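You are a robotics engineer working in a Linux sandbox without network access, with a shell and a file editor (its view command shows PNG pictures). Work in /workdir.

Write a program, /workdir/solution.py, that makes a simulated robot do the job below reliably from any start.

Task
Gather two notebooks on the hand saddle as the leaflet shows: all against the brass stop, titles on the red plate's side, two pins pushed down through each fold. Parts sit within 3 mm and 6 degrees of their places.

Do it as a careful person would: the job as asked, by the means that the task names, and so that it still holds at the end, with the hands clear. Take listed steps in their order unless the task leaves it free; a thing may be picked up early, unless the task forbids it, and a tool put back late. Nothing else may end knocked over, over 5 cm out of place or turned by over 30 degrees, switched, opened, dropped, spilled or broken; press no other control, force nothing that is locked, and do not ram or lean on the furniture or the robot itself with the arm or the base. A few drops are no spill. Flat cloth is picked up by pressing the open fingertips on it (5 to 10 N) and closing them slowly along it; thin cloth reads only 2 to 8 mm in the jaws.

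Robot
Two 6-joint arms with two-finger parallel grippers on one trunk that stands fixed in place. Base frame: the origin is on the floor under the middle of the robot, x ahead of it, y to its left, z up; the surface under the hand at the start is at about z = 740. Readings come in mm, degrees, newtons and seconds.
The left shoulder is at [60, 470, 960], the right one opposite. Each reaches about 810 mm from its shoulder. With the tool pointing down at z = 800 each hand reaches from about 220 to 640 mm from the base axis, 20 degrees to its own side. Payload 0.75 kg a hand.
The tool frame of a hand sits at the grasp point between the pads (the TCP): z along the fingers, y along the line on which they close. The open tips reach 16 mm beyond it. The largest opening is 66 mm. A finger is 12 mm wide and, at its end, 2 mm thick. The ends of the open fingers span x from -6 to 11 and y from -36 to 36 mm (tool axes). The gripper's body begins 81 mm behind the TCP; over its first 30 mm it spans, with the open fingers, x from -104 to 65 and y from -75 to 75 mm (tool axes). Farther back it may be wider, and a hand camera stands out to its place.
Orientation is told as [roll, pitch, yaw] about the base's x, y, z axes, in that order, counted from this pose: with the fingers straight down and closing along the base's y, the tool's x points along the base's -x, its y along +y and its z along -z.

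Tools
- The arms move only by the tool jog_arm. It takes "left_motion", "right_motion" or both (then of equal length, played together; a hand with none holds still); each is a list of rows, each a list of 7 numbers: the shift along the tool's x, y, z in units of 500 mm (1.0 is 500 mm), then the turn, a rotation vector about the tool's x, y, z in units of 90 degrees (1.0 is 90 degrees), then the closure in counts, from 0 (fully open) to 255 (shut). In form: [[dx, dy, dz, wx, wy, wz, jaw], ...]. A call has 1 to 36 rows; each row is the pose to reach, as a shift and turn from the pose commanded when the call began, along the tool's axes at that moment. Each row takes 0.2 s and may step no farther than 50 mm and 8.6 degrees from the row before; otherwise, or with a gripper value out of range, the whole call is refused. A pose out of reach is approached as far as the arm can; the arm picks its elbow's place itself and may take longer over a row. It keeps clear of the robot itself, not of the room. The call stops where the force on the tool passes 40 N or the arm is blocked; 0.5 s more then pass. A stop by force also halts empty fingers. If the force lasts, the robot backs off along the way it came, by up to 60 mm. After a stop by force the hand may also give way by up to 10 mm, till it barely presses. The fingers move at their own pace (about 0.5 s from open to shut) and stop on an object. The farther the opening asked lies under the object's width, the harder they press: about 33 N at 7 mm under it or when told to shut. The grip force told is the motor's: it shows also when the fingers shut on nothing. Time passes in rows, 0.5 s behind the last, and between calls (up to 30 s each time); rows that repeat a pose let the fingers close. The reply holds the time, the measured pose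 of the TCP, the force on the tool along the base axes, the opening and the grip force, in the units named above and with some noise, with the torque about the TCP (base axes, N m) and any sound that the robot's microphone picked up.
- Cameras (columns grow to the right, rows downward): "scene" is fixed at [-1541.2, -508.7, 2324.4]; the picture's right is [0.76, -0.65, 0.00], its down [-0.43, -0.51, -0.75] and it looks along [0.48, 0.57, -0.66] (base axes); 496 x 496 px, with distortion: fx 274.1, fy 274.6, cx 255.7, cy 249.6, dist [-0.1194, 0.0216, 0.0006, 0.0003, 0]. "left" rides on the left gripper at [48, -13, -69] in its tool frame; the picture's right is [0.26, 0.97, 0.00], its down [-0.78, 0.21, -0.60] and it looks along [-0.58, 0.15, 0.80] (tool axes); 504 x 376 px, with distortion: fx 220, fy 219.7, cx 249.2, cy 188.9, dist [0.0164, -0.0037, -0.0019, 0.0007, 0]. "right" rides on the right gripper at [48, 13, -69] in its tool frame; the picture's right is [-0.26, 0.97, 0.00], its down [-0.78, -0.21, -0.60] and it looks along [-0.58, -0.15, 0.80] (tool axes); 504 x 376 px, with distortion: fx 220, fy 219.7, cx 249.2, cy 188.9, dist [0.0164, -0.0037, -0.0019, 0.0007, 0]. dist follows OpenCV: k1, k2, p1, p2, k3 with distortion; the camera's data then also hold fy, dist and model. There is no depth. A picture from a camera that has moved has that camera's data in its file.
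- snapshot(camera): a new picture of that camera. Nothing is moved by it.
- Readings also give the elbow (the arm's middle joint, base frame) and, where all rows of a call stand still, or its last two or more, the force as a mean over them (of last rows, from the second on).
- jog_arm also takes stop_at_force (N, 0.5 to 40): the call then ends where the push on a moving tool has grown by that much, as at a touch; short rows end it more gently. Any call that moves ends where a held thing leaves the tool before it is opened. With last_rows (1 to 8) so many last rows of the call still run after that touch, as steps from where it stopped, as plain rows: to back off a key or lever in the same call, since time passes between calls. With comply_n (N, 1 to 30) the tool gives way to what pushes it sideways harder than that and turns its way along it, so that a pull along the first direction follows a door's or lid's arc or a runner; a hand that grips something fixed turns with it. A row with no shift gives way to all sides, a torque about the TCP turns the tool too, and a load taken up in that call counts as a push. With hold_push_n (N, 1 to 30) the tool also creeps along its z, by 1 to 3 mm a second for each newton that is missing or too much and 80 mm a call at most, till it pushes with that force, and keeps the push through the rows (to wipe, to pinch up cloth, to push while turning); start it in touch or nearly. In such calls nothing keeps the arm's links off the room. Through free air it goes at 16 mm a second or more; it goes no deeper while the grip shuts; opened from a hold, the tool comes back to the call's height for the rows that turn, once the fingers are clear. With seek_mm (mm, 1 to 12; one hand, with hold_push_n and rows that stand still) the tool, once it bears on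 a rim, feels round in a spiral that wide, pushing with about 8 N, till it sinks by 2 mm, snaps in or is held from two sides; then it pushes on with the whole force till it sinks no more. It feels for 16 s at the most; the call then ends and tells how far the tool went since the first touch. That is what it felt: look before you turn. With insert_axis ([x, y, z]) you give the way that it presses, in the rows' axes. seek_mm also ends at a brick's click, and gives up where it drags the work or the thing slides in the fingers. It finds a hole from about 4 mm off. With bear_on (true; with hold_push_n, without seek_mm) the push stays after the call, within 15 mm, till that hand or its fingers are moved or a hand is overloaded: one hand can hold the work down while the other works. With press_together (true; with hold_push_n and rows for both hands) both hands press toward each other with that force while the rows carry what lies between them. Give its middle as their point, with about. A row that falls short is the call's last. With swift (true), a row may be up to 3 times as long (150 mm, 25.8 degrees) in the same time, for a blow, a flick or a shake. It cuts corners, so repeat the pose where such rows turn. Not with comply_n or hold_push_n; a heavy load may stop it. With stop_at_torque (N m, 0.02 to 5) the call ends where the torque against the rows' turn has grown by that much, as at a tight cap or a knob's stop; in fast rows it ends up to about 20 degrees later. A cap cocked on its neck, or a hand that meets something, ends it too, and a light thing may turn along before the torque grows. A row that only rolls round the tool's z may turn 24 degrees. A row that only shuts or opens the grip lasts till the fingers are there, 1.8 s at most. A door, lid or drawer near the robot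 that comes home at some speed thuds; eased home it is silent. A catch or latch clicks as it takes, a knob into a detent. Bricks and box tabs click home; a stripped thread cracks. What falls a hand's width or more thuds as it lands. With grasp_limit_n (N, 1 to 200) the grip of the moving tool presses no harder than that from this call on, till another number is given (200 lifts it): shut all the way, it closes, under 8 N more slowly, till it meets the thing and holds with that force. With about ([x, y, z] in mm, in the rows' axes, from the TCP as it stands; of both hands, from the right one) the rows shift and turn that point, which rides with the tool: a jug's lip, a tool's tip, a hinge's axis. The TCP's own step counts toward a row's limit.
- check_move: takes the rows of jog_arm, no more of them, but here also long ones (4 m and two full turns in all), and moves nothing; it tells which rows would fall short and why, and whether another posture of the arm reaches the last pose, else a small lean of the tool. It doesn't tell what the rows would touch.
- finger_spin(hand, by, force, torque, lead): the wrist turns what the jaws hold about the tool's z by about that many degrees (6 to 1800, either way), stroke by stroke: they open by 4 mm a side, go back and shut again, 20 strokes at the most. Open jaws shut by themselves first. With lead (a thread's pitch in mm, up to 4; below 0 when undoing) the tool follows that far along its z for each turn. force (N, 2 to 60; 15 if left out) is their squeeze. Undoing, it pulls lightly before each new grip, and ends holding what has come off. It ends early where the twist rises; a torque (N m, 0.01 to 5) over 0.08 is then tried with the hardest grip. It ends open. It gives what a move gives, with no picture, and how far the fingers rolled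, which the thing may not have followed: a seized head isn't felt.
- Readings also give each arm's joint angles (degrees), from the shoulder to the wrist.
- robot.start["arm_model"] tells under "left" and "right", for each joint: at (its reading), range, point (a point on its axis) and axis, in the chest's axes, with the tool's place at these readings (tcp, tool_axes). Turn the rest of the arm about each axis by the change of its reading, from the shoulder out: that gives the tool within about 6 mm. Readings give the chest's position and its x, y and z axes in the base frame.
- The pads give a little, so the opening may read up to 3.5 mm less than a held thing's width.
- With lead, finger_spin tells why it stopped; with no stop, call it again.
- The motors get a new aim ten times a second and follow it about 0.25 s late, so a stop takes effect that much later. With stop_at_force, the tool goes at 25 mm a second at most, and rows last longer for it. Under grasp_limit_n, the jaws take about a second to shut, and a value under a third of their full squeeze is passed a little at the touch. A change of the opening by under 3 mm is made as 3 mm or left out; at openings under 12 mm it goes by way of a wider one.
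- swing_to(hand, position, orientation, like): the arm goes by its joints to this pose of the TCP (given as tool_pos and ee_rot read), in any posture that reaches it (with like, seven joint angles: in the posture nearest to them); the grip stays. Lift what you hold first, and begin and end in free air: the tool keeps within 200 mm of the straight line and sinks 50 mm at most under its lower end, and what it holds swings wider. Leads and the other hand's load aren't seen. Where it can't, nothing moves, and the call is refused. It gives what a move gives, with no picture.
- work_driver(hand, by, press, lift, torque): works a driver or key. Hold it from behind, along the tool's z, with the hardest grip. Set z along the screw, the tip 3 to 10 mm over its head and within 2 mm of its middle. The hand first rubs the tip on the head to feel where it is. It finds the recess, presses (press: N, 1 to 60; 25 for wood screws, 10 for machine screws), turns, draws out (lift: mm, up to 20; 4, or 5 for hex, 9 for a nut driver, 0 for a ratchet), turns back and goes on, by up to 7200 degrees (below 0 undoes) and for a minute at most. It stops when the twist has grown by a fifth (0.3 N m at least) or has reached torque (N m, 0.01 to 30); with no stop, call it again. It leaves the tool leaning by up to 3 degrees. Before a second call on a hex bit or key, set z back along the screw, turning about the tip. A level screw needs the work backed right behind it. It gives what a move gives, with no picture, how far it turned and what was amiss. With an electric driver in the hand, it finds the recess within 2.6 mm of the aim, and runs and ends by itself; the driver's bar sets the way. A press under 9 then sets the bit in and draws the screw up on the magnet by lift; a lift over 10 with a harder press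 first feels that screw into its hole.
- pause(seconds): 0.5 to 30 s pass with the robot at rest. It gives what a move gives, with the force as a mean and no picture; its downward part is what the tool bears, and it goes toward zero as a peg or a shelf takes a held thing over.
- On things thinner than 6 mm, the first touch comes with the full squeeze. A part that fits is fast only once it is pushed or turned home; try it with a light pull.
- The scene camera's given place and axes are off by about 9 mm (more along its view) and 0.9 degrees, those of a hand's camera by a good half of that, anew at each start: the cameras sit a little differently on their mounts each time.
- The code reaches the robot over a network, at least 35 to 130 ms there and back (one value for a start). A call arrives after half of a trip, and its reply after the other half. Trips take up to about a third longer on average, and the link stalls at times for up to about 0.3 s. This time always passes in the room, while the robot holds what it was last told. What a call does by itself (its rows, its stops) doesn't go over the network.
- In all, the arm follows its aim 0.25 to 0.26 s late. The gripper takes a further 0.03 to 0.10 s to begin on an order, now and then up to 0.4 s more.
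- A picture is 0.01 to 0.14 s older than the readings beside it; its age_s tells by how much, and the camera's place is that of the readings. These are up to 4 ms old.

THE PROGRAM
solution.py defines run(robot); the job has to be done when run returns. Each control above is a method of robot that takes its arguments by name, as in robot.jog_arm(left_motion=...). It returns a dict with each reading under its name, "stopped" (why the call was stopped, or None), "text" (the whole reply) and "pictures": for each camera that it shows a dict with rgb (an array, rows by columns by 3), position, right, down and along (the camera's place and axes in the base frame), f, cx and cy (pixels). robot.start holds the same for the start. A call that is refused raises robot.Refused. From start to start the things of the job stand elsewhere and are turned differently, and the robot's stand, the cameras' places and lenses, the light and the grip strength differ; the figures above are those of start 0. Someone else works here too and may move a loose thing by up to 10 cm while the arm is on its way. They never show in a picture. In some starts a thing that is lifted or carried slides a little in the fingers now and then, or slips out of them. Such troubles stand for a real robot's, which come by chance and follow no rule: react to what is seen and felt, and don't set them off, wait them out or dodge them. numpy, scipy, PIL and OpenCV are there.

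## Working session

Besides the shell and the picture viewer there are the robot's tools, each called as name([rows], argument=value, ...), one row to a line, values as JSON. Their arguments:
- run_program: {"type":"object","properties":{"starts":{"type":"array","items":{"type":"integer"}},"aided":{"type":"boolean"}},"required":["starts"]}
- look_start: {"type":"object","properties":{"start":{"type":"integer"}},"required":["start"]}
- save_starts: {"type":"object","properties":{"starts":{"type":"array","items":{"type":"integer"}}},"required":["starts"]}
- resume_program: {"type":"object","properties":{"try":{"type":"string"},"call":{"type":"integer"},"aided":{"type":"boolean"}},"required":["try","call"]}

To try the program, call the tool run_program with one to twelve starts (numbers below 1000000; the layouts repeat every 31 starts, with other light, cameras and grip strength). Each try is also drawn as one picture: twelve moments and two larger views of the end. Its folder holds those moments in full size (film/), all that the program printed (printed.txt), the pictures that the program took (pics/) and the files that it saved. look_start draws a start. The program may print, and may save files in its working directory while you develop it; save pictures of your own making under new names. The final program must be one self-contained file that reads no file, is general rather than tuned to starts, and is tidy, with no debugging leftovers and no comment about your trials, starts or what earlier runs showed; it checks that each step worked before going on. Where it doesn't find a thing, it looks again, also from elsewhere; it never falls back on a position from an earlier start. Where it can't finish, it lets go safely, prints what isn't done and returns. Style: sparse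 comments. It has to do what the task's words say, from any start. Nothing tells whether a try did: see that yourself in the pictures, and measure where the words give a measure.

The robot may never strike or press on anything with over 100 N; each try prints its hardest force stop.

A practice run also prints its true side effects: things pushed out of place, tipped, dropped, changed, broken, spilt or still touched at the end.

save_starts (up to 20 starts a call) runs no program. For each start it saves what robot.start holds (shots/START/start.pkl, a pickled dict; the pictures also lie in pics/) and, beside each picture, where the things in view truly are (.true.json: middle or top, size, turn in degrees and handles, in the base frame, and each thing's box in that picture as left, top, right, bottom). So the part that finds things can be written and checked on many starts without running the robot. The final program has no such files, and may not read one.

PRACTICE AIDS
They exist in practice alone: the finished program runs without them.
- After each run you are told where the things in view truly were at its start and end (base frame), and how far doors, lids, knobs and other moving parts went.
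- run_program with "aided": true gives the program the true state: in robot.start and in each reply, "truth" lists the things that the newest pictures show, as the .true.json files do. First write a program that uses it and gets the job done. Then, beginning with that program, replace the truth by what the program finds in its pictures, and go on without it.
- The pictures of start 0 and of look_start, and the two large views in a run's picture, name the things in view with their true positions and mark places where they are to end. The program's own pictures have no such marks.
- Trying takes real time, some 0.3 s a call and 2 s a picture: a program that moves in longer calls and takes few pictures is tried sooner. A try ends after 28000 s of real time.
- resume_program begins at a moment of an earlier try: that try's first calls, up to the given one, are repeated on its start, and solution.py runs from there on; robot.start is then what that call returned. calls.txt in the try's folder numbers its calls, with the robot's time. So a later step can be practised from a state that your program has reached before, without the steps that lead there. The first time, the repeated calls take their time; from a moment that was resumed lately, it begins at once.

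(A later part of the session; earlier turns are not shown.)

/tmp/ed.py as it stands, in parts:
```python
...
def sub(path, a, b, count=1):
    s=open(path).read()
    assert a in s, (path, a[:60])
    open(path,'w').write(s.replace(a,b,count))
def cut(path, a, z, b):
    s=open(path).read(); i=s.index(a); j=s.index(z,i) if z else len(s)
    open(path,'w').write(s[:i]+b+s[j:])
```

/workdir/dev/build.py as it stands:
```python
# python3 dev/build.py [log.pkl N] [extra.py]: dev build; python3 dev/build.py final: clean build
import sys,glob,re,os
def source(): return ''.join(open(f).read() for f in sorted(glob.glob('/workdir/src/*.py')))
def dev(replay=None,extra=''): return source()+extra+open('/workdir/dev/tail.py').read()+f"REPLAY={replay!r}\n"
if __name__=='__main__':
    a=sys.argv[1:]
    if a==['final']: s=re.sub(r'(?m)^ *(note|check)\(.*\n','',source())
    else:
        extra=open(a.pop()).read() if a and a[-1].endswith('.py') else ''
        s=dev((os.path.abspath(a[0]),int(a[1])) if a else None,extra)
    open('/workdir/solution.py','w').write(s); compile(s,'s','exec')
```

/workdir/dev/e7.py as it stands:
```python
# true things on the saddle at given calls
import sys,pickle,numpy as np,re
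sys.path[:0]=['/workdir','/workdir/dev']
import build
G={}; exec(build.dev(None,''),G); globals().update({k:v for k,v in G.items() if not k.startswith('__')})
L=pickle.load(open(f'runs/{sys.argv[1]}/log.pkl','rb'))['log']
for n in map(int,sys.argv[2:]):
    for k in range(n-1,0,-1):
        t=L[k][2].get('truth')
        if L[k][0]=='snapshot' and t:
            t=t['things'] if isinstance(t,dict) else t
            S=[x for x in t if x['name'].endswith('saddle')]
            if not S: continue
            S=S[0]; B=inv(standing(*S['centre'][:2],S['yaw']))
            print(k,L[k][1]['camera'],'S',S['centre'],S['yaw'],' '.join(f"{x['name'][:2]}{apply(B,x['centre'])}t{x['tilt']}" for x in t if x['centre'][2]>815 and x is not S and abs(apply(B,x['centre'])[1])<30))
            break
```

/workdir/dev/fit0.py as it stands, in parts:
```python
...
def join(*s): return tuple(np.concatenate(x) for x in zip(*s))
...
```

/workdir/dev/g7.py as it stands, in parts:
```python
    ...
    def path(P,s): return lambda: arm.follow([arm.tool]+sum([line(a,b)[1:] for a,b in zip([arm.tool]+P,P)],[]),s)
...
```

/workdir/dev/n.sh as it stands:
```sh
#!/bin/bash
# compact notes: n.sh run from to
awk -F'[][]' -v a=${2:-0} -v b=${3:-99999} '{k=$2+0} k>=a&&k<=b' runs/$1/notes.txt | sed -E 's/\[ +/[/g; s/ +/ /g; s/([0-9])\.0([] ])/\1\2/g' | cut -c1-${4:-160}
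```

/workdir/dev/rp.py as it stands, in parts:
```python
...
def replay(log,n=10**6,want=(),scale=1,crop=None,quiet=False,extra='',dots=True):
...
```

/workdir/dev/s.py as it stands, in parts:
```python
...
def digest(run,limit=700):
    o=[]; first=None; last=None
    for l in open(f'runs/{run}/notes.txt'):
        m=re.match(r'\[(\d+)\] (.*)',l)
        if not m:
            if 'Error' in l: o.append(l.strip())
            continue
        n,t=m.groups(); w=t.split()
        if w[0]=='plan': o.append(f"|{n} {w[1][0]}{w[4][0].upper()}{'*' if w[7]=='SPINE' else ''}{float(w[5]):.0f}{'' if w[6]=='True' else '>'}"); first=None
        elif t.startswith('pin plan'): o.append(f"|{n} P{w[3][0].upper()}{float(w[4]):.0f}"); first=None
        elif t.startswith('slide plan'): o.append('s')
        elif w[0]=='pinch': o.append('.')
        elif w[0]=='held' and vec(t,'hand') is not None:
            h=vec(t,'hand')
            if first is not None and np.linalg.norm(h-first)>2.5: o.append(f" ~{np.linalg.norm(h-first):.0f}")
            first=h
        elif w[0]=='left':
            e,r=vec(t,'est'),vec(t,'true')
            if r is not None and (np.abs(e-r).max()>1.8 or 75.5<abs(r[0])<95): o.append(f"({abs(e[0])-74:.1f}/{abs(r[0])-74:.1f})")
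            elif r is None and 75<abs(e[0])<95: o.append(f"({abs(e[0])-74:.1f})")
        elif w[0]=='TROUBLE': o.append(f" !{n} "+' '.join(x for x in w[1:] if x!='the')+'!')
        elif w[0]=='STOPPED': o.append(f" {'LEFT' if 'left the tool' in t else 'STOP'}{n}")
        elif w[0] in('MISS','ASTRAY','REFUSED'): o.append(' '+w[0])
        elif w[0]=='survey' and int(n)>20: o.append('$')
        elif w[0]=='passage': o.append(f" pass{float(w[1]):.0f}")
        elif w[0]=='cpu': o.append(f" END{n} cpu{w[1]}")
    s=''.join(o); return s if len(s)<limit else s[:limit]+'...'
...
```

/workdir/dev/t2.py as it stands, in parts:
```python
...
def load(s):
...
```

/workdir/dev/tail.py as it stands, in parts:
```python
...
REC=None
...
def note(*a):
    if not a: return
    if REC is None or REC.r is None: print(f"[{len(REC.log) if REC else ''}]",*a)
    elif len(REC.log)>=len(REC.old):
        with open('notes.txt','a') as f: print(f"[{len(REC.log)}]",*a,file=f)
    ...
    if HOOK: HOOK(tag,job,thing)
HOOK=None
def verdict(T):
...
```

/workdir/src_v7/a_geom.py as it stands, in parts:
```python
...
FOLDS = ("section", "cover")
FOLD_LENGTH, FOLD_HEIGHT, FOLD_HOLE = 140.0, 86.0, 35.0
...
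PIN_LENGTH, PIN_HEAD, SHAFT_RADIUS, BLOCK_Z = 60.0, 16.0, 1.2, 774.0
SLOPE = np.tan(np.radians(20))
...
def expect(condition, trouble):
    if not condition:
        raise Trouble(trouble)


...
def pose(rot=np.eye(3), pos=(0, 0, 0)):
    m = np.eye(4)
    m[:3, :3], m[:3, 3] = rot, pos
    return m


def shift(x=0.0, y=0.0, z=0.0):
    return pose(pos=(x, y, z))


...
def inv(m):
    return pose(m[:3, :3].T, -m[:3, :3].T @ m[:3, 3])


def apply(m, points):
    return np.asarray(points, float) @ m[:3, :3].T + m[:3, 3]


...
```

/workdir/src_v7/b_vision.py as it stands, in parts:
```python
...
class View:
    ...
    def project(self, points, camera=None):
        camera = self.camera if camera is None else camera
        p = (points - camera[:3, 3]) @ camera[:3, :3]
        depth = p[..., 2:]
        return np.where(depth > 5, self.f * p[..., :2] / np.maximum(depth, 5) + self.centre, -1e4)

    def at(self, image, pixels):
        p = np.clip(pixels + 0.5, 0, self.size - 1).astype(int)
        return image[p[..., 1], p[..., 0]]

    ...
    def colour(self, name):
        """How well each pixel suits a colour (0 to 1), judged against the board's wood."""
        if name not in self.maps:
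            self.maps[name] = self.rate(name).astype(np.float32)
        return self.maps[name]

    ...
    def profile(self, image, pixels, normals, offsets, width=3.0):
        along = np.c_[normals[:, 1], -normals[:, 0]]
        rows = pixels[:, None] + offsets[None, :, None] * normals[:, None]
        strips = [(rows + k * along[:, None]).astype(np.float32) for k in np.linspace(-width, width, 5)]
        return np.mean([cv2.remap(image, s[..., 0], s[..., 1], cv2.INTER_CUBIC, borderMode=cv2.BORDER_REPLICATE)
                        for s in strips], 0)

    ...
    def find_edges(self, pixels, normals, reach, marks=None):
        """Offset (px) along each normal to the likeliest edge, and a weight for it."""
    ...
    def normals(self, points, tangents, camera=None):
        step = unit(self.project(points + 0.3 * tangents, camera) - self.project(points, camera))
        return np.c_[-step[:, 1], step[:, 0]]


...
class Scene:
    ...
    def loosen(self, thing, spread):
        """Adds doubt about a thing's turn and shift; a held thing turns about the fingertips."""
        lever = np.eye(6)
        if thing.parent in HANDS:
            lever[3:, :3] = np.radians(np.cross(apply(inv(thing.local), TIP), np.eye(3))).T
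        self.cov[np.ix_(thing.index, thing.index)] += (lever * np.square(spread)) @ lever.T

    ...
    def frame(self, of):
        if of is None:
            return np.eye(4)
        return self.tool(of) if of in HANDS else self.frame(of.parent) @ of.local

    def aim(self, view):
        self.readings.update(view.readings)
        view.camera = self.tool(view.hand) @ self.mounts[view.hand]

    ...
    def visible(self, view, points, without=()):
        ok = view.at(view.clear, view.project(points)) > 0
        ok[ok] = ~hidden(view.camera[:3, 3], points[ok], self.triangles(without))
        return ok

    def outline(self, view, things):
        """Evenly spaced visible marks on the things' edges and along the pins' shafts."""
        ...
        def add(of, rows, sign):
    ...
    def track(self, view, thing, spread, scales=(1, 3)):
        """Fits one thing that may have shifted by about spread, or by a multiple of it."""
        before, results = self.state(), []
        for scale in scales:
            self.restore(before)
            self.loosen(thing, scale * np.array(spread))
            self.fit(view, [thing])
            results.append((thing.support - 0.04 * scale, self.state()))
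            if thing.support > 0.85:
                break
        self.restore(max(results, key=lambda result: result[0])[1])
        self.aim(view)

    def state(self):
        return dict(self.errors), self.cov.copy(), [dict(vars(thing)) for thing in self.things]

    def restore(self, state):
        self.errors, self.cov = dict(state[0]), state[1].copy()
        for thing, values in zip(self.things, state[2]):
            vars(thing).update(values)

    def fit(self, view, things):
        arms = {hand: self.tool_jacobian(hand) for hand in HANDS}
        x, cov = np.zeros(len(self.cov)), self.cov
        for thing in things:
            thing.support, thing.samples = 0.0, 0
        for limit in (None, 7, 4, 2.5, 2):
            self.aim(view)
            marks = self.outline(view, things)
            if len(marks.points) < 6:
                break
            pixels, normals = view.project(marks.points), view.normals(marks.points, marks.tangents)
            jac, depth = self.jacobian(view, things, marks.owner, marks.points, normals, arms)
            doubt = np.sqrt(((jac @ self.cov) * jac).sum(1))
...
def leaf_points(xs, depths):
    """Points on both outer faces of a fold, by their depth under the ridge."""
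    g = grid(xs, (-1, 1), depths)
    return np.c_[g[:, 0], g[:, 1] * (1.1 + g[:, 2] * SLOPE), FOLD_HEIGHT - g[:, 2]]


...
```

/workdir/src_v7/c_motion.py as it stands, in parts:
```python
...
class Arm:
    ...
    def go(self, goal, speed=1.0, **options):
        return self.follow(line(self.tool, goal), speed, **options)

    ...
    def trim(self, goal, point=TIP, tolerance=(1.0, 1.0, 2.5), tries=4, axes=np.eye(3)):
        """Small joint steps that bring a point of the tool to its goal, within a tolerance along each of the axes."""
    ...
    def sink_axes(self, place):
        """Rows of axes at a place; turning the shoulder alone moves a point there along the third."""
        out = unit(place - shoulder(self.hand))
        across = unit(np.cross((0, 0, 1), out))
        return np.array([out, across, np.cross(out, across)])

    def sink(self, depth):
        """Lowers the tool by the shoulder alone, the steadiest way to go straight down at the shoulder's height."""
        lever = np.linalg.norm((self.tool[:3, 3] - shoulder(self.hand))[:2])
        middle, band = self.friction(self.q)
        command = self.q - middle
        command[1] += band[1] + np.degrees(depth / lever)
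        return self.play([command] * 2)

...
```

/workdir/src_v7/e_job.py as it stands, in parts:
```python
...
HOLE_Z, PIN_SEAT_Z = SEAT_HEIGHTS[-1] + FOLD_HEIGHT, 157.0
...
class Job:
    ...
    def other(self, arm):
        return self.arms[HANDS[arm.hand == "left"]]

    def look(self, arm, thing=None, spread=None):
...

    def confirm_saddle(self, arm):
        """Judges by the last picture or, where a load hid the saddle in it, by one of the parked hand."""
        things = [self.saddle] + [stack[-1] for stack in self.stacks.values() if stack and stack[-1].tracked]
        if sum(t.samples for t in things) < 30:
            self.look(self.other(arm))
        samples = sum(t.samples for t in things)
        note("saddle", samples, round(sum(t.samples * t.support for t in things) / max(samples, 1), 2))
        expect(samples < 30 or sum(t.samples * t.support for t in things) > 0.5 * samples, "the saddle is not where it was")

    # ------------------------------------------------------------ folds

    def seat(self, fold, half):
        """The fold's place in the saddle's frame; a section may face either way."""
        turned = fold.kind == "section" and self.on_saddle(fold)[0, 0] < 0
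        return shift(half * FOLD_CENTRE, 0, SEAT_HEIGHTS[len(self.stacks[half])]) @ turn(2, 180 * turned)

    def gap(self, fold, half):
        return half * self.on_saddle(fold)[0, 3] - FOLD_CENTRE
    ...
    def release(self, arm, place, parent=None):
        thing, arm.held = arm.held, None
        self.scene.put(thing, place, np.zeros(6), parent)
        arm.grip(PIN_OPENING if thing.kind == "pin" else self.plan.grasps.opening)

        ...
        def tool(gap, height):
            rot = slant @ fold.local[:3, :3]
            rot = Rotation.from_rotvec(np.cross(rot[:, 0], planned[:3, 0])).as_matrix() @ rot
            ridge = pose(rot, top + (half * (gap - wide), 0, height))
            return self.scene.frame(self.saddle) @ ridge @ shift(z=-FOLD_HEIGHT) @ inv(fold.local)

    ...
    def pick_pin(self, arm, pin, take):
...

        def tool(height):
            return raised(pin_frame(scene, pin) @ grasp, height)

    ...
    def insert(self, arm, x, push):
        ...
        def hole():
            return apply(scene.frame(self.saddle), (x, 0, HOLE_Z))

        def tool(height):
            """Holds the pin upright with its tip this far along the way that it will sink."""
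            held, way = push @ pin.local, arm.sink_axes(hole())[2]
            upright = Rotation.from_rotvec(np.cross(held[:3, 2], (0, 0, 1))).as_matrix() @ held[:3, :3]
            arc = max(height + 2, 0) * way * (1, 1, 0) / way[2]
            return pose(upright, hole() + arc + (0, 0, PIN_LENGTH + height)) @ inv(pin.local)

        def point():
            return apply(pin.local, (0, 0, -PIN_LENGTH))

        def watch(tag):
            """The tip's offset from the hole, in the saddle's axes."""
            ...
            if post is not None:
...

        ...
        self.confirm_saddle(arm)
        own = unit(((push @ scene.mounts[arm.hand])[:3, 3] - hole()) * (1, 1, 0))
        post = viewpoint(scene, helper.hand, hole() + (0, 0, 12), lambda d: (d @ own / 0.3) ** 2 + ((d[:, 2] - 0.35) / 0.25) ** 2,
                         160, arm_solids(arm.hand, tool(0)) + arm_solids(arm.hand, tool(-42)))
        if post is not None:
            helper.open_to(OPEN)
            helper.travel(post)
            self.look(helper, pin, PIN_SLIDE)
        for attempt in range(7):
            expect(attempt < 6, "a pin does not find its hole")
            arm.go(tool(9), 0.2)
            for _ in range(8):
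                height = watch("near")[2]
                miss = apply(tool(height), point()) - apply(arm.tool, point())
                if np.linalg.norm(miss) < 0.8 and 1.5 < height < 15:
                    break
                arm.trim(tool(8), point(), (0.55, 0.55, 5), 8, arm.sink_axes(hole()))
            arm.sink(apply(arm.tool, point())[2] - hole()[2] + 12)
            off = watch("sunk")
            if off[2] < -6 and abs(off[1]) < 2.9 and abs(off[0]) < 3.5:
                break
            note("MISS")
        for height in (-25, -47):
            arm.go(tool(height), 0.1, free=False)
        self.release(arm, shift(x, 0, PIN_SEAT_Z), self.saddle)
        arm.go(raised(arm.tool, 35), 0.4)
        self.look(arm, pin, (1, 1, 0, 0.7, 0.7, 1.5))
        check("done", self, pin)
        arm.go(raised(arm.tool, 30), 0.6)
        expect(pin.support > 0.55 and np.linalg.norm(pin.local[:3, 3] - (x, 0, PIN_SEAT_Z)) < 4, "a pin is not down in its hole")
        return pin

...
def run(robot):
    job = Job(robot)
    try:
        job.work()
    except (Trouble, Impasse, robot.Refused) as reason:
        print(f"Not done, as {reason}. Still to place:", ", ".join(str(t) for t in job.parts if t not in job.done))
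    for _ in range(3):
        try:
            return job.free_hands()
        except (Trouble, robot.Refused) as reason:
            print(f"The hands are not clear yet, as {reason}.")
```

```bash
cd /workdir; cat > dev/e8.py <<'E'
# drift of settled folds and of the saddle
import sys,pickle,numpy as np,re
for run in sys.argv[1:]:
  L=pickle.load(open(f'runs/{run}/log.pkl','rb'))['log']; last={}; S0=None; o=[]
  for k,(n,kw,r) in enumerate(L):
    if n!='snapshot' or isinstance(r,str) or not r.get('truth'): continue
    t=r['truth']; t=t['things'] if isinstance(t,dict) else t
    S=[x for x in t if x['name'].endswith('saddle')]
    if not S: continue
    S=S[0]; a=np.radians(S['yaw']); ex=np.array([np.cos(a),np.sin(a)]); ey=np.array([-ex[1],ex[0]])
    s=np.r_[S['centre'][:2],S['yaw']]
    if S0 is not None and np.abs(s-S0).max()>=2: o.append(f"{k}:S{(s-S0).astype(int)}")
    if S0 is None or np.abs(s-S0).max()>=2: S0=s
    for x in t:
        if 'folded' not in x['name']: continue
        d=np.array(x['centre'][:2])-S['centre'][:2]; u,v,z=d@ex,d@ey,x['centre'][2]-752
        zz=dict(white=84,yellow=88,blue=92).get(x['name'].split()[0],96)
        if abs(v)<2.5 and abs(z-zz)<2 and abs(u)<82:
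            key=x['name'][0]+'+-'[int(u<0)]; g=abs(u)-74
            if key not in last or abs(g-last[key])>=1.5: o.append(f"{k}:{key}{g:.0f}"); last[key]=g
  print(run,' '.join(o))
E
python3 dev/e8.py 035_start0 035_start4 035_start10
```

```text
035_start0 101:w+0 141:w-1 177:y-0 204:y+0 236:b+0 273:b-0 306:w-3 306:y-2 313:b-2 313:t-0 359:p+0 641:w-1 641:y-0 641:b-0
035_start4 75:w+0 155:w+2 176:w--1 216:y-0 305:y+0 338:b+1 429:w+0 429:b-1 485:t-1 525:p+-1 625:t--1
035_start10 58:w+0 107:w-1 176:y-0 204:y+0 244:w+2 244:b+0 284:b-0 340:t-0 374:p+0
```

```bash
cd /workdir; dev/n.sh 035_start0 274 313 220; OMP_NUM_THREADS=1 python3 dev/e7.py 035_start0 {292..307} | uniq | cut -c1-250
```

```text
[274] left blue sup0.86/44 S0.95/150 est[-74.2 -0 92] rpy[-0.1 -0 -0.1] true[-74 0.3 92] y0 t0
[274] plan teal cover -1 left 1.4 True LEAF along-40 across20 off-65 cam+1 [0 0 0 -106 -0 60]
[276] pick teal sup0.85/54 S0.00/0 est[-149.8 -165.4 42.5] rpy[0.1 0.1 -0] true[-150.9 -164.4 43] y0 t0
[276] facing 3.7
[278] pick teal sup0.91/64 S0.00/0 est[-149.8 -165.3 42.5] rpy[0.1 0.5 -0] true[-150.9 -164.4 43] y0 t0
[278] facing 4.4
[280] pick teal sup1.00/68 S0.00/0 est[-150 -165.5 42.7] rpy[0.2 -0 -0] true[-150.9 -164.4 43] y0 t0
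[280] facing 5.1
[283] leaf 0.1
[286] held teal sup0.97/68 S0.00/0 est[-149.4 -168.6 91.4] rpy[0.7 -0.4 0.5] true[-150.9 -167.4 93] y0 t0 hand[61 -16.9 42] F[0.7 -0.2 -5.7] o0.1
[288] held teal sup0.99/67 S0.85/59 est[-108 -2.2 200.9] rpy[0.8 0.8 0.4] true[-108 -1.1 202] y0 t1 hand[60.1 -17.5 42.5] F[-8.4 1.5 -0.2] o0.1
[288] saddle 59 0.85
[290] held teal sup0.99/67 S0.84/77 est[-106.2 -0.4 152.1] rpy[1.2 0 -0] true[-106 0.9 154] y0 t0 hand[60.9 -17.3 41.8] F[0.4 0 1.9] o0.1
[292] held teal sup0.87/67 S0.78/69 est[-106.7 -0.1 118.6] rpy[1.1 0 0] true[-106 0.9 120] y0 t0 hand[60.9 -17.1 42.4] F[0.8 -0.6 2.7] o0.1
[296] left teal sup0.82/51 S0.88/90 est[-107 -0.3 96] rpy[0.1 -0 -0.3] true[-106 -0.1 97] y0 t0
[296] slide plan teal cover left 0 along-30 across-0 off4 cam+1
[298] pick teal sup0.84/43 S0.88/141 est[-105.6 -0.1 96.2] rpy[-0.1 -0.4 -0.2] true[-106 -0.1 97] y0 t0
[298] facing 5.6
[300] pick teal sup0.88/59 S0.94/120 est[-105.8 -0 96.1] rpy[-0.2 -0.6 -0.2] true[-106 -0.1 97] y0 t0
[300] facing 6.1
[302] pick teal sup0.94/77 S0.91/97 est[-106.1 -0.1 96.1] rpy[-0.1 -0.6 -0.2] true[-106 -0.1 97] y0 t0
[302] facing 6.5
[305] pinch 0.3 1.3:3.4
[307] pick teal sup0.86/63 S0.93/95 est[-107.8 -0 95.7] rpy[-0.1 -0.4 0] true[-107 -0.1 96] y0 t0
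[307] facing 6.5
[310] pinch 0.3 1.1:3.9
[311] slid 3.9
291 left S [511.0, 14.0, 824.0] -89.0 wh[-76.0   0.3  84.0]t0 wh[75.0 -0.3 84.0]t0 ye[74.0 -0.3 88.0]t0 ye[-75.0   0.3  88.0]t0 bl[-74.0   0.3  92.0]t0 bl[74.0 -0.3 92.0]t0 te[-106.0    0.9  120.0]t0
295 left S [511.0, 14.0, 824.0] -89.0 wh[-76.0   0.3  84.0]t0 wh[75.0 -0.3 84.0]t0 ye[74.0 -0.3 88.0]t0 ye[-75.0   0.3  88.0]t0 bl[-74.0   0.3  92.0]t0 bl[74.0 -0.3 92.0]t0 te[-106.0   -0.1   97.0]t0
297 left S [511.0, 14.0, 824.0] -89.0 wh[-76.0   0.3  84.0]t0 wh[75.0 -0.3 84.0]t0 ye[74.0 -0.3 88.0]t0 ye[-75.0   0.3  88.0]t0 bl[-74.0   0.3  92.0]t0 bl[74.0 -0.3 92.0]t0 te[-106.0   -0.1   97.0]t0
299 left S [511.0, 14.0, 824.0] -89.0 wh[-76.0   0.3  84.0]t0 wh[75.0 -0.3 84.0]t0 ye[74.0 -0.3 88.0]t0 ye[-75.0   0.3  88.0]t0 bl[-74.0   0.3  92.0]t0 bl[74.0 -0.3 92.0]t0 te[-106.0   -0.1   97.0]t0
301 left S [511.0, 14.0, 824.0] -89.0 wh[-76.0   0.3  84.0]t0 wh[75.0 -0.3 84.0]t0 ye[74.0 -0.3 88.0]t0 ye[-75.0   0.3  88.0]t0 bl[-74.0   0.3  92.0]t0 bl[74.0 -0.3 92.0]t0 te[-106.0   -0.1   97.0]t0
306 left S [511.0, 14.0, 824.0] -89.0 wh[-77.0   0.3  84.0]t0 wh[75.0 -0.3 84.0]t0 ye[74.0 -0.3 88.0]t0 ye[-76.0   0.3  88.0]t0 bl[-75.0   0.3  92.0]t0 bl[74.0 -0.3 92.0]t0 te[-107.0   -0.1   96.0]t0
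```

```bash
cd /workdir; dev/n.sh 035_start4 76 117 200; OMP_NUM_THREADS=1 python3 dev/rp.py runs/035_start4/log.pkl 1.3 2 87 90 >/dev/null
```

```text
[76] left white sup0.98/59 S0.79/199 est[74.2 -0 84.1] rpy[-0 0 -0] true[74.2 -0.5 84] y0 t0
[76] plan white section -1 left 1.8 True LEAF along40 across20 off65 cam-1 [-0 0 180 -106 0 48]
[79] pick white sup0.95/61 S0.00/0 est[-406.6 -126.2 43.5] rpy[0.1 -0.4 -4.6] true[-437.2 -120.4 43] y-5 t0
[81] pick white sup0.94/72 S0.00/0 est[-404.7 -127.3 43.2] rpy[0.3 -0.8 -3] true[-428.4 -123.1 43] y-3 t0
[83] odd wood0.30/37
[83] pick white sup0.74/81 S0.00/0 est[-404.5 -127.9 43.4] rpy[0.3 0.1 -0.6] true[-415.4 -124.3 43] y-1 t0
[85] leaf 0.2
[88] held white sup0.88/78 S0.00/0 est[-404.1 -130.8 93.1] rpy[1.2 0 -2.4] true[-415.6 -126.3 92] y-3 t1 hand[57.5 11.6 31.8] F[1.5 -0.3 -5.6] o0.2
[90] odd steel0.19/32
[90] held white sup0.90/78 S0.19/32 est[-105.2 2.3 191.4] rpy[-0.3 -0.3 -0.1] true[-116.2 3.1 191] y0 t0 hand[57.5 11.6 31.6] F[-5.6 3.2 0.1] o0.2
[90] saddle 32 0.19
[90] TROUBLE the saddle is not where it was
[96] set white sup0.98/43 S0.00/0 est[-413.5 -127.1 43.3] rpy[0.3 0 -0.4] true[-414.4 -124.4 43] y-1 t0
[117] survey [3.8, 3.6, 3] [1.4, 1.6, 1.6, 1.6, 1.6, 1.5, 1.6, 1.3, 1.2, 1.5, 1.5, 1.5, 1.5]
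[117] plan white section -1 left 1.8 True LEAF along40 across20 off65 cam-1 [-0 0 180 -106 0 48]
```

View /tmp/a.png

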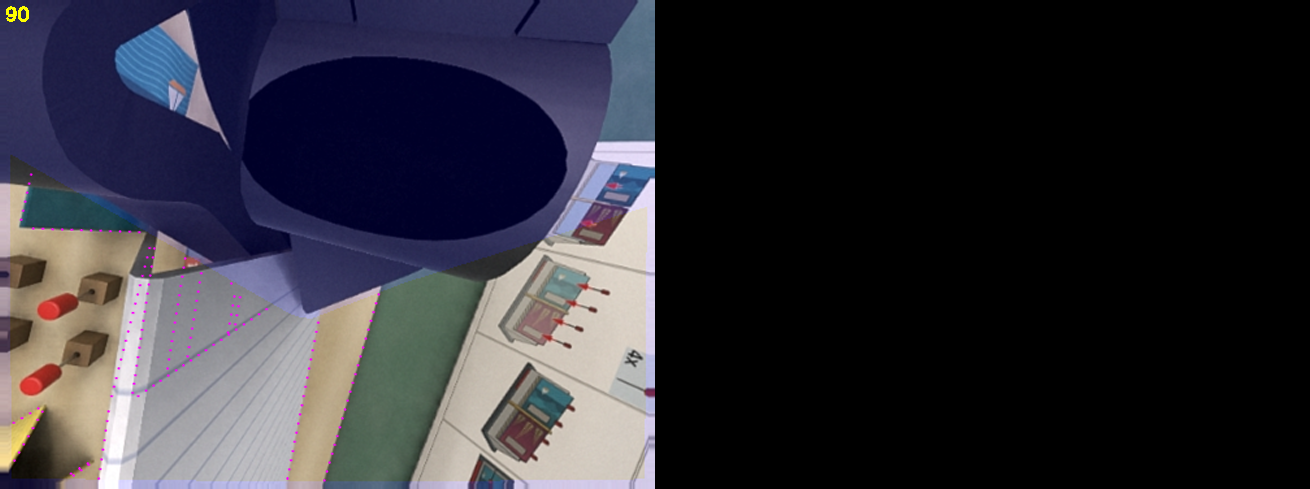

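```bash
cd /workdir; OMP_NUM_THREADS=1 python3 dev/rp.py runs/035_start4/log.pkl 1.2 2 79 81 83 88 >/dev/null; python3 - <<'E'
import pickle
L=pickle.load(open('runs/035_start4/log.pkl','rb'))['log']
for k in list(range(0,20))+list(range(60,100)):
    n,kw,r=L[k]
    if n=='snapshot':
        t=r['truth']; t=t['things'] if isinstance(t,dict) else t
        print(k,kw['camera'][0],[(x['name'][:5],x['centre'],x['yaw']) for x in t if 'white f' in x['name'] and x['centre'][1]>200 or 'saddle' in x['name']])
E
```

```text
2 l [('gathe', [497.0, -80.0, 824.0], -85.0), ('white', [342.0, 315.0, 795.0], -90.0)]
4 l [('gathe', [497.0, -80.0, 824.0], -85.0), ('white', [342.0, 315.0, 795.0], -90.0)]
6 l [('gathe', [497.0, -80.0, 824.0], -85.0), ('white', [342.0, 315.0, 795.0], -90.0)]
8 l [('gathe', [497.0, -80.0, 824.0], -85.0), ('white', [342.0, 315.0, 795.0], -90.0)]
11 r [('gathe', [497.0, -80.0, 824.0], -85.0), ('white', [342.0, 315.0, 795.0], -90.0)]
13 r [('gathe', [497.0, -80.0, 824.0], -85.0), ('white', [342.0, 315.0, 795.0], -90.0)]
15 r [('gathe', [497.0, -80.0, 824.0], -85.0), ('white', [342.0, 315.0, 795.0], -90.0)]
17 r [('gathe', [497.0, -80.0, 824.0], -85.0), ('white', [342.0, 315.0, 795.0], -90.0)]
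60 r [('gathe', [497.0, -80.0, 824.0], -85.0), ('white', [342.0, 315.0, 795.0], -90.0)]
67 r [('gathe', [497.0, -80.0, 824.0], -85.0), ('white', [342.0, 315.0, 795.0], -90.0)]
75 r [('gathe', [497.0, -80.0, 824.0], -85.0), ('white', [342.0, 315.0, 795.0], -90.0)]
78 l [('gathe', [497.0, -80.0, 824.0], -85.0), ('white', [339.0, 345.0, 795.0], -90.0)]
80 l [('gathe', [497.0, -80.0, 824.0], -85.0), ('white', [337.0, 336.0, 795.0], -88.0)]
82 l [('gathe', [497.0, -80.0, 824.0], -85.0), ('white', [337.0, 323.0, 795.0], -86.0)]
87 l [('gathe', [497.0, -80.0, 824.0], -85.0), ('white', [335.0, 323.0, 844.0], -88.0)]
89 l [('gathe', [497.0, -80.0, 824.0], -85.0)]
91 l [('gathe', [497.0, -80.0, 824.0], -85.0), ('white', [334.0, 326.0, 822.0], -86.0)]
95 l [('gathe', [497.0, -80.0, 824.0], -85.0), ('white', [337.0, 322.0, 795.0], -86.0)]
99 l [('gathe', [497.0, -80.0, 824.0], -85.0), ('white', [337.0, 322.0, 795.0], -86.0)]
```

View /tmp/a.png

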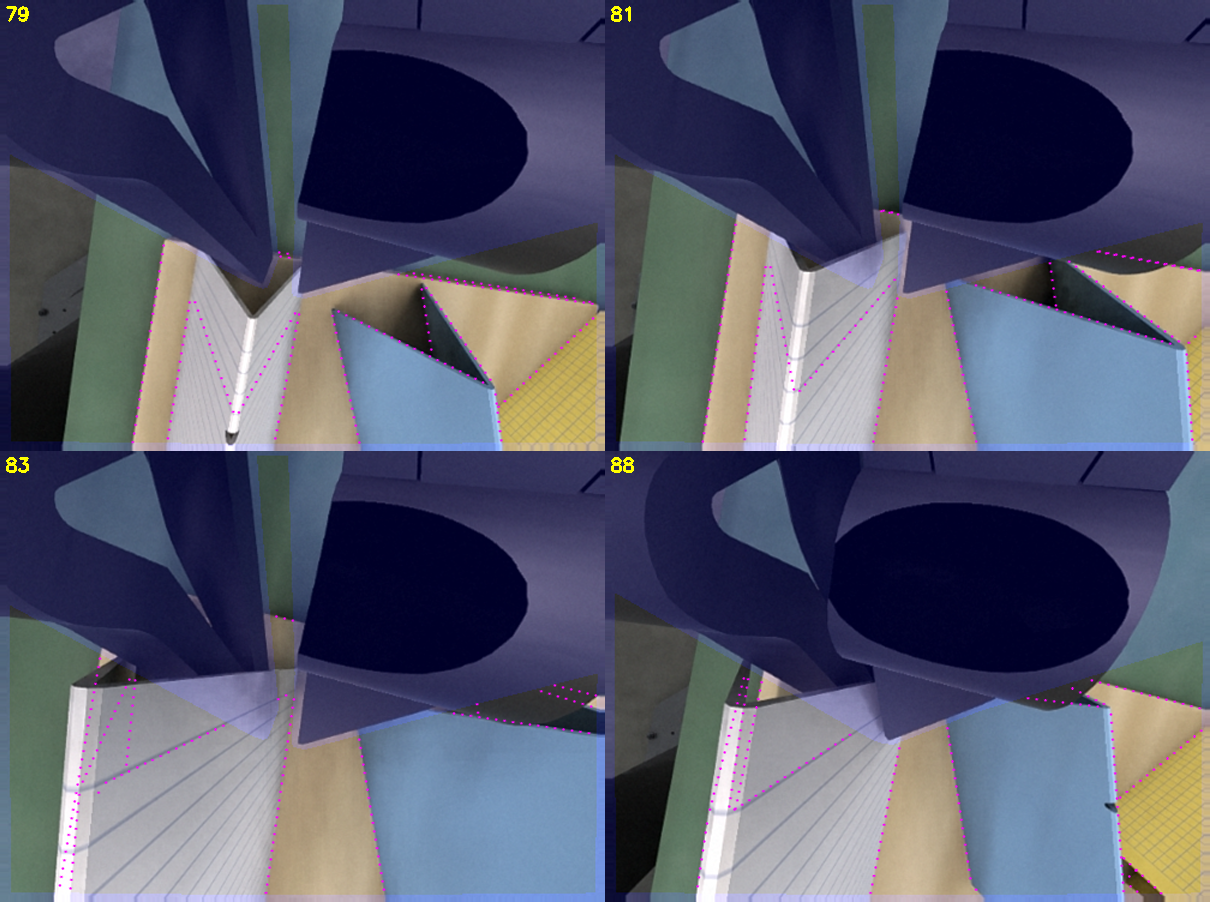

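```bash
cd /workdir; cat dev/ed.py dev/build.py; cat > dev/e9.py <<'E'
# per-look statistics of end edges: colour-step size at the fitted edges
import sys; sys.path[:0]=['/workdir','/workdir/dev']
import rp,numpy as np
extra='''
STAT=[]
def HOOK(tag,job,thing):
    if thing.kind not in FOLDS: return
    sc=job.scene; v=LASTV[0]; m=sc.outline(v,[thing]); 
    if len(m.points)<6: return
    px,nn=v.project(m.points),v.normals(m.points,m.tangents)
    off,w=v.find_edges(px,nn,2,m)
    p=v.profile(v.image,px+off[:,None]*nn,nn,np.array([-5.,-4,4,5])); st=np.linalg.norm(p[:,:2].mean(1)-p[:,2:].mean(1),axis=1)
    end=np.abs(m.tangents@sc.frame(thing)[:3,0])<.5; g=(w>.2)&(np.abs(off)<1.3)
    STAT.append((len(REC.log),tag,thing.colour,thing.parent is job.saddle,thing.support,end.sum(),g[end].mean() if end.any() else 1,[(g&(st>k))[end].mean() if end.any() else 1 for k in (8,14,22)]))
LASTV=[None]
_lk=Job.look
def _l2(self,*a,**k):
    LASTV[0]=_lk(self,*a,**k); return LASTV[0]
Job.look=_l2
'''
G,_=rp.replay(f'runs/{sys.argv[1]}/log.pkl',quiet=True,extra=extra)
for s in G['STAT']:
    if s[7][2]<.6 or s[5]<10: print(*s[:4],f"{s[4]:.2f}",s[5],f"{s[6]:.2f}",' '.join(f'{x:.2f}' for x in s[7]))
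print(len(G['STAT']))
E
export OMP_NUM_THREADS=1; (python3 dev/e9.py 035_start4 > /tmp/o4 2>&1 &  python3 dev/e9.py 035_start10 > /tmp/o10 2>&1; wait); cat /tmp/o4 /tmp/o10
```

```text
import re
def sub(path, a, b, count=1):
    s=open(path).read()
    assert a in s, (path, a[:60])
    open(path,'w').write(s.replace(a,b,count))
def cut(path, a, z, b):
    s=open(path).read(); i=s.index(a); j=s.index(z,i) if z else len(s)
    open(path,'w').write(s[:i]+b+s[j:])
# python3 dev/build.py [log.pkl N] [extra.py]: dev build; python3 dev/build.py final: clean build
import sys,glob,re,os
def source(): return ''.join(open(f).read() for f in sorted(glob.glob('/workdir/src/*.py')))
def dev(replay=None,extra=''): return source()+extra+open('/workdir/dev/tail.py').read()+f"REPLAY={replay!r}\n"
if __name__=='__main__':
    a=sys.argv[1:]
    if a==['final']: s=re.sub(r'(?m)^ *(note|check)\(.*\n','',source())
    else:
        extra=open(a.pop()).read() if a and a[-1].endswith('.py') else ''
        s=dev((os.path.abspath(a[0]),int(a[1])) if a else None,extra)
    open('/workdir/solution.py','w').write(s); compile(s,'s','exec')
0
0
```

```bash
cd /workdir; sed -i "s/^HOOK=None/HOOK=globals().get('HOOK')/" dev/tail.py; export OMP_NUM_THREADS=1; (python3 dev/e9.py 035_start4 > /tmp/o4 2>&1 &  python3 dev/e9.py 035_start10 > /tmp/o10 2>&1; wait); cat /tmp/o4 /tmp/o10
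```

```text
79 pick white False 0.95 28 1.00 0.64 0.39 0.32
81 pick white False 0.94 33 0.94 0.70 0.45 0.27
83 pick white False 0.74 32 0.69 0.25 0.16 0.16
88 held white False 0.88 50 0.74 0.48 0.46 0.44
90 held white False 0.90 52 0.77 0.54 0.46 0.46
96 set white False 0.98 4 1.00 1.00 1.00 1.00
138 left white True 1.00 8 1.00 1.00 1.00 1.00
184 pick yellow False 0.96 9 1.00 1.00 1.00 1.00
202 left yellow True 1.00 8 1.00 1.00 1.00 1.00
298 held yellow False 0.81 27 0.70 0.59 0.59 0.59
126
25 pick white False 1.00 8 1.00 1.00 1.00 1.00
66 pick white False 1.00 6 1.00 1.00 1.00 1.00
70 held white False 0.95 4 0.50 0.50 0.50 0.50
72 held white False 0.98 4 0.50 0.50 0.50 0.50
75 held white False 0.98 4 0.75 0.75 0.75 0.75
77 held white False 0.98 4 0.75 0.75 0.75 0.75
117 pick yellow False 1.00 5 1.00 1.00 1.00 1.00
134 held yellow False 1.00 9 1.00 1.00 1.00 1.00
147 pick yellow False 1.00 4 1.00 1.00 1.00 0.75
151 held yellow False 0.98 3 0.67 0.67 0.67 0.67
153 held yellow False 0.98 3 0.67 0.67 0.67 0.67
156 held yellow False 0.98 3 0.67 0.67 0.67 0.67
158 held yellow False 0.98 3 0.67 0.67 0.67 0.67
162 left yellow True 1.00 9 1.00 1.00 1.00 1.00
197 held yellow False 0.86 25 0.80 0.80 0.48 0.48
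310 left teal True 0.89 18 0.83 0.67 0.50 0.44
109
```

```bash
cd /workdir; cat > dev/e9.py <<'E'
# per-look statistics of the colour's end along the ridge
import sys; sys.path[:0]=['/workdir','/workdir/dev']
import rp,numpy as np
extra='''
STAT=[]
def HOOK(tag,job,thing):
    if thing.kind not in FOLDS: return
    sc=job.scene; v=LASTV[0]; f=sc.frame(thing); ds=np.arange(-60,61,2.); mer=0
    for end in (-1,1):
        a=leaf_points([end*70.],np.arange(4,84,6))
        P=apply(f,a+np.arange(-66,67,2.)[:,None,None]*(1,0,0))
        eye=apply(inv(f),v.camera[:3,3]); front=(eye[1]*np.sign(a[:,1])*.94+(eye[2]-86)*.34)>8
        px=v.project(P); cl=v.at(v.clear,px)*front; c=v.at(v.colour(thing.colour),px)
        ins,out=(slice(0,-6),slice(6,None))[::end]
        both=cl[ins]*cl[out]
        mer=mer+(both*(c[ins]-c[out])).sum(1)
    k=mer.argmax()
    STAT.append((len(REC.log),tag,thing.colour,thing.parent is job.saddle,ds[k],mer[k],mer[29:32].max()))
LASTV=[None]
_lk=Job.look
def _l2(self,*a,**k):
    LASTV[0]=_lk(self,*a,**k); return LASTV[0]
Job.look=_l2
'''
G,_=rp.replay(f'runs/{sys.argv[1]}/log.pkl',quiet=True,extra=extra)
for s in G['STAT']:
    if abs(s[4])>4 and s[5]-s[6]>1.5: print(*s[:5],f"{s[5]:.1f} {s[6]:.1f}")
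print(len(G['STAT']))
E
export OMP_NUM_THREADS=1; (python3 dev/e9.py 035_start4 > /tmp/o4 2>&1 &  python3 dev/e9.py 035_start10 > /tmp/o10 2>&1; wait); cat /tmp/o4 /tmp/o10;  python3 dev/e9.py 035_start0
```

```text
79 pick white False 26.0 11.1 0.0
81 pick white False 18.0 6.0 0.0
126
310 left teal True -16.0 14.0 -0.0
109
106
```

```bash
cd /workdir; cat > /tmp/p.py <<'E'
import sys; sys.path.insert(0,'/workdir/dev')
from ed import *
V='/workdir/src/b_vision.py'; J='/workdir/src/e_job.py'
sub(V,'''        self.restore(max(results, key=lambda result: result[0])[1])
        self.aim(view)
''','''        self.restore(max(results, key=lambda result: result[0])[1])
        self.aim(view)
        beyond = self.overshoot(view, thing) if thing.kind in FOLDS else 0
        if beyond:
            note("OVERSHOOT", beyond)
            thing.local = thing.local @ shift(beyond)
            self.restore((*before[:2], self.state()[2]))
            self.loosen(thing, np.add(spread, (1, 1, 1, 3, 1, 0)))
            self.fit(view, [thing])

    def overshoot(self, view, fold):
        """How far along the ridge a fold's colour ends from the fitted ends, which ruled lines can mimic."""
        frame, offsets, merit = self.frame(fold), np.arange(-66, 67, 2.0), 0
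        eye = apply(inv(frame), view.camera[:3, 3])
        for end in (-1, 1):
            rim = leaf_points([end * FOLD_LENGTH / 2], np.arange(4, 84, 6))
            rim = rim[np.sign(rim[:, 1]) * eye[1] + (eye[2] - FOLD_HEIGHT) * SLOPE > 8]
            points = apply(frame, rim + offsets[:, None, None] * (1, 0, 0))
            seen = self.visible(view, points.reshape(-1, 3), [fold]).reshape(points.shape[:2])
            shown = np.where(seen, view.at(view.colour(fold.colour), view.project(points)), np.nan)
            merit += end * np.nansum([np.roll(shown, k, 0) - np.roll(shown, -k, 0) for k in (1, 2, 3)], (0, 2))[3:-3]
        return offsets[3:-3][merit.argmax()] * (merit.max() > merit[np.abs(offsets[3:-3]) < 3].max() + 9)
''')
cut(J,'    def confirm_saddle','    # ------------------------------------------------------------ folds','''    def confirm_saddle(self, arm):
        """Judges by the last picture or, where that leaves a doubt, by one of the parked hand."""
        def verdict():
            samples = sum(t.samples for t in things)
            note("saddle", samples, round(sum(t.samples * t.support for t in things) / max(samples, 1), 2))
            return np.sign(sum(t.samples * (t.support - 0.5) for t in things)) * (samples >= 30)

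        things = [self.saddle] + [stack[-1] for stack in self.stacks.values() if stack and stack[-1].tracked]
        first = verdict()
        if first <= 0:
            self.look(self.other(arm))
            expect((verdict() or first) >= 0, "the saddle is not where it was")

''')
E
python3 /tmp/p.py; export OMP_NUM_THREADS=1; python3 dev/rp.py runs/035_start4/log.pkl 2>&1 | grep -A2 -E "OVERSH" | cut -c1-200 | head -20;  python3 dev/rp.py runs/035_start10/log.pkl 2>&1 | grep -A2 -E "OVERSH" | cut -c1-200 | head; dev/n.sh 035_start4 217 233 200; dev/n.sh 035_start4 362 430 130 | grep -v pick
```

```text
[76] OVERSHOOT -4.0
[76] left white sup0.98/60 S0.79/199 est[74.1 -0.0 84.1] rpy[-0.0  0.1  0.0] true[74.2 -0.5 84.0] y0 t0
[76] plan white section -1 left 1.8 True LEAF along40 across20 off65 cam-1 [   0.0    0.0  180.0 -106.0    0.0   48.0]
[79] OVERSHOOT 30.0
[79] pick white sup0.94/54 S0.00/0 est[-434.9 -123.9   43.7] rpy[ 0.1 -0.3 -4.6] true[-437.2 -120.4   43.0] y-5 t0
[81] OVERSHOOT -8.0
[81] pick white sup0.98/49 S0.00/0 est[-427.1 -127.0   43.5] rpy[-0.7 -0.4 -2.9] true[-428.4 -123.1   43.0] y-3 t0
[83] odd wood0.30/37
[310] OVERSHOOT -12.0
[310] left teal sup0.93/57 S0.78/107 est[-118.0   -0.6   96.0] rpy[0.8 0.6 0.0] true[-117.0    1.0   96.0] y0 t0
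[310] slide plan teal cover left 0.3 along-40 across-0 off4 cam+1
[217] left yellow sup1.00/40 S0.74/158 est[-74.6 -0.1 88] rpy[0.1 0 -0] true[-74.2 0.5 88] y0 t0
[217] plan yellow section 1 right 5 True SPINE along30 across-0 off-4 cam-1 [0 0 0 77 0 45]
[220] pick yellow sup0.98/51 S0.52/98 est[67.1 -179.1 43.7] rpy[0 0.2 -49.8] true[66.7 -178.5 43] y-50 t0
[222] pick yellow sup1.00/65 S0.56/89 est[67.2 -179 43.5] rpy[0.1 0 -49.8] true[66.7 -178.5 43] y-50 t0
[224] pick yellow sup1.00/76 S0.48/66 est[67.2 -179 43.4] rpy[0.2 0.1 -49.7] true[66.7 -178.5 43] y-50 t0
[226] pinch -0.4 -0.4:4.7
[228] pick yellow sup1.00/57 S0.53/49 est[68 -178.2 43.4] rpy[0.2 -0 -49.7] true[67.8 -177.6 43] y-50 t0
[229] pinch 0.1 -0.2:4.6
[230] lifted 3.7
[232] held yellow sup1.00/48 S0.50/20 est[69.6 -179.2 90.2] rpy[0.1 -0.1 -49.5] true[68.7 -178.7 89] y-50 t0 hand[-29 -2 49.5] F[0.6 1.5 -4.8] o3.7
[233] STOPPED stopped in row 7 (right hand): the held thing left the tool; the commanded pose is now the measured one
[233] TROUBLE the right arm was stopped on its way
[363] left blue sup0.85/47 S0.90/79 est[-105.4 -0.1 92] rpy[-0.1 -0 0.1] true[-104.3 1.1 92] y0 t0
[363] slide plan blue section left 0 along30 across-0 off-4 cam-1
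[374] pinch -0.9 1.5:1.9
[381] STOPPED stopped in row 4 (left hand): the held thing left the tool; the commanded pose is now the measured one
[381] pinch -1.2 3.4:0.0
[386] pinch -0.2 -0.4:3.4
[393] pinch -0.9 -1.4:4.3
[394] slid 4.0
[397] left blue sup1.00/49 S0.89/130 est[-98.7 0.1 92] rpy[0.1 0 -0.1] true[-98.3 0.6 92] y0 t0
[397] slide plan blue section left 0 along30 across-0 off-4 cam-1
[405] pinch -0.9 0.4:3.0
[412] pinch -1 -2.4:5.8
[419] STOPPED stopped in row 4 (left hand): the held thing left the tool; the commanded pose is now the measured one
[419] pinch -0.5 3.5:0.0
[426] pinch 0.1 -1.5:4.0
[427] slid 3.6
[430] left blue sup1.00/44 S0.95/148 est[-75.1 0.4 92.6] rpy[0.3 -0.3 -0.3] true[-75.3 -0.4 92] y0 t0
[430] plan teal cover -1 left 1.4 True LEAF along-40 across20 off-65 cam+1 [0 0 0 -106 0 60]
```

```bash
cd /workdir; cat > /tmp/p.py <<'E'
import sys; sys.path.insert(0,'/workdir/dev')
from ed import *
J='/workdir/src/e_job.py'
sub(J,'''        def tool(height):
            """Holds the pin upright with its tip this far along the way that it will sink."""''','''        def tool(height, out=0.0):
            """Holds the pin upright with its tip this far along the way that it will sink, and out from the stop."""''')
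sub(J,'''            return pose(upright, hole() + arc + (0, 0, PIN_LENGTH + height)) @ inv(pin.local)''',
'''            aside = out * np.sign(x) * scene.frame(self.saddle)[:3, 0]
            return pose(upright, hole() + aside + arc + (0, 0, PIN_LENGTH + height)) @ inv(pin.local)''')
cut(J,'''        for attempt in range(7):
            expect(attempt < 6''','''        self.release(arm, shift(x, 0, PIN_SEAT_Z)''','''        out = 0.5
        for attempt in range(9):
            expect(attempt < 8, "a pin does not find its hole")
            arm.go(tool(9, out), 0.2)
            for _ in range(8):
                height = watch("near")[2]
                miss = apply(tool(height, out), point()) - apply(arm.tool, point())
                if np.linalg.norm(miss) < 0.8 and 1.5 < height < 15:
                    break
                arm.trim(tool(8, out), point(), (0.55, 0.55, 5), 8, arm.sink_axes(hole()))
            arm.sink(apply(arm.tool, point())[2] - hole()[2] + 12)
            off = watch("sunk")
            entered = off[2] < -2.5 and abs(off[1]) < 2.9 and abs(off[0]) < 4.5
            if entered and off[2] < -6:
                arm.go(tool(-23, out / 2), 0.1, free=False)
                if watch("deep")[2] < -14.5:
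                    break
            note("MISS", entered, out)
            # A lower fold that holds the pin up can only lie farther from the stop.
            out = (out + 0.9) % 2.8 if entered else out / 2
        for height in (-30, -47):
            arm.go(tool(height), 0.1, free=False)
''')
sub(J,'''    except (Trouble, Impasse, robot.Refused) as reason:
''','''    except Exception as reason:
        note(traceback.format_exc()) if not isinstance(reason, Impasse) else 0
''')
E
python3 /tmp/p.py; sed -i "s/elif w\[0\] in('MISS','ASTRAY','REFUSED')/elif w[0]=='OVERSHOOT': o.append(f' ov{float(w[1]):.0f}')\n        elif w[0] in('MISS','ASTRAY','REFUSED')/" dev/s.py; python3 dev/build.py; cat dev/t2.py
```

```text
# planner on true layouts
import sys,time; sys.path[:0]=['.','dev']
import build; exec(build.dev())
from stats import things as truth
def load(s):
    sc=Scene(STOCK); th=list(truth(s))
    for t in sc.things:
        x=[x for x in th if x['name'].endswith(t.kind) and (t.kind in('board','saddle') or t.colour in x['name'])]
        if not x: continue
        x=x[0]; th.remove(x)
        t.local=standing(*x['centre'][:2],x['yaw'],812 if t.kind=='pin' else 752)
        if t.kind=='pin': t.block=t.local
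        if t.kind in FOLDS and x['tilt']>5:
            B=sc.things[0].local; c=shift(*x['centre'])@turn(2,x['yaw']); foot=grid((-70,70),(-32,32),[0])
            def err(m):
                p=apply(m,foot); on=(np.abs(apply(inv(B),p)[:,:2])<(420,160)).all(1); return np.abs(p[:,2]-np.where(on,752,740)).sum()
            t.local=min([c@turn(2,a)@turn(0,x['tilt'])@turn(2,-a)@shift(z=-43) for a in range(0,360,10)],key=err)
    job=Job.__new__(Job); job.scene=sc; job.saddle=sc.things[1]; job.stacks={-1:[],1:[]}
    return sc,job
def note(*a): pass
def transit(sc,fold,p,direct):
    start=raised(sc.frame(fold)@p.grasp,48); goal=raised(p.tool,752+47+HOVER-p.goal[2,3] if direct else 30)
    pts=np.concatenate([BODY,finger_points(2),apply(inv(p.goal)@p.tool,[(0,0,0)])*0,apply(inv(p.tool)@p.goal,FOLD_RIM)])
    other=HANDS[p.hand=='left']; ob=Obstacles(sc.solids([fold])+arm_solids(other,parking(other)))
    path=np.array(passage(p.hand,start,goal,pts,ob)); F=path@inv(p.tool)@p.goal
    tilt=np.degrees(np.arccos(min(F[:,2,2].min(),1))); h=F[:,2,3].max()-752; room=min(ob.distance(apply(m,pts)) for m in path)
    return (f"[t{tilt:.0f}]" if tilt>12 else '')+(f"[h{h:.0f}]" if h>190 else '')+(f"[r{room:.0f}]" if room<4 else '')+(f"[n{len(path)}]" if len(path)>75 else '')
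if __name__=='__main__':
  for s in map(int,sys.argv[1:]) if sys.argv[1:] else range(31):
    t0=time.time(); sc,job=load(s); o=[]; S=sc.frame(job.saddle)
    for layer,colours in enumerate(LAYERS):
        lh=1 if S[1,0]>0 else -1
        for half in (lh,-lh)[::1 if layer%2 else -1]:
            folds=sorted([t for t in sc.things if t.colour==colours[half>0] and t.parent is None],key=lambda t:-t.local[1,3]*half*lh)
            if len(folds)==2 and job.effort(folds,half)>20: folds=min(folds,folds[::-1],key=lambda order:job.effort(order,half))
            fold=folds[0]; txt=fold.colour[0]
            for _ in range(4):
                p,direct=job.route(fold,half)
                if not p.hand: txt+='FAIL'; break
                txt+=f"{p.hand[0].upper()}{'' if p.grasps is LEAVES else '*'}{p.cost:.0f}"+transit(sc,fold,p,direct)
                if direct:
                    m=inv(S)@p.goal; gap=abs(m[0,3])-74; roll=np.degrees(np.arcsin(m[1,2]))
                    if abs(roll)>1: txt+=f"(r{abs(roll):.0f})"
                    if gap>10:
                        seat=S@shift(half*74,0,SEAT_HEIGHTS[layer]); q=Planner(sc,fold).carry(S@shift(half*gap)@inv(S)@seat,[(0,seat)],DRAGS,WORST); txt+=f"s{q.cost:.0f}" if q.cost>4 else ''
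                    break
                txt+=f">{np.linalg.norm((p.goal-fold.local)[:3,3]):.0f}>"; fold.local=p.goal
            sc.put(fold,shift(half*74,0,SEAT_HEIGHTS[layer]),np.ones(6),job.saddle); o.append(txt); job.stacks[half].append(fold)
    print(s,' '.join(o),f"{time.time()-t0:.0f}s",flush=True)
```

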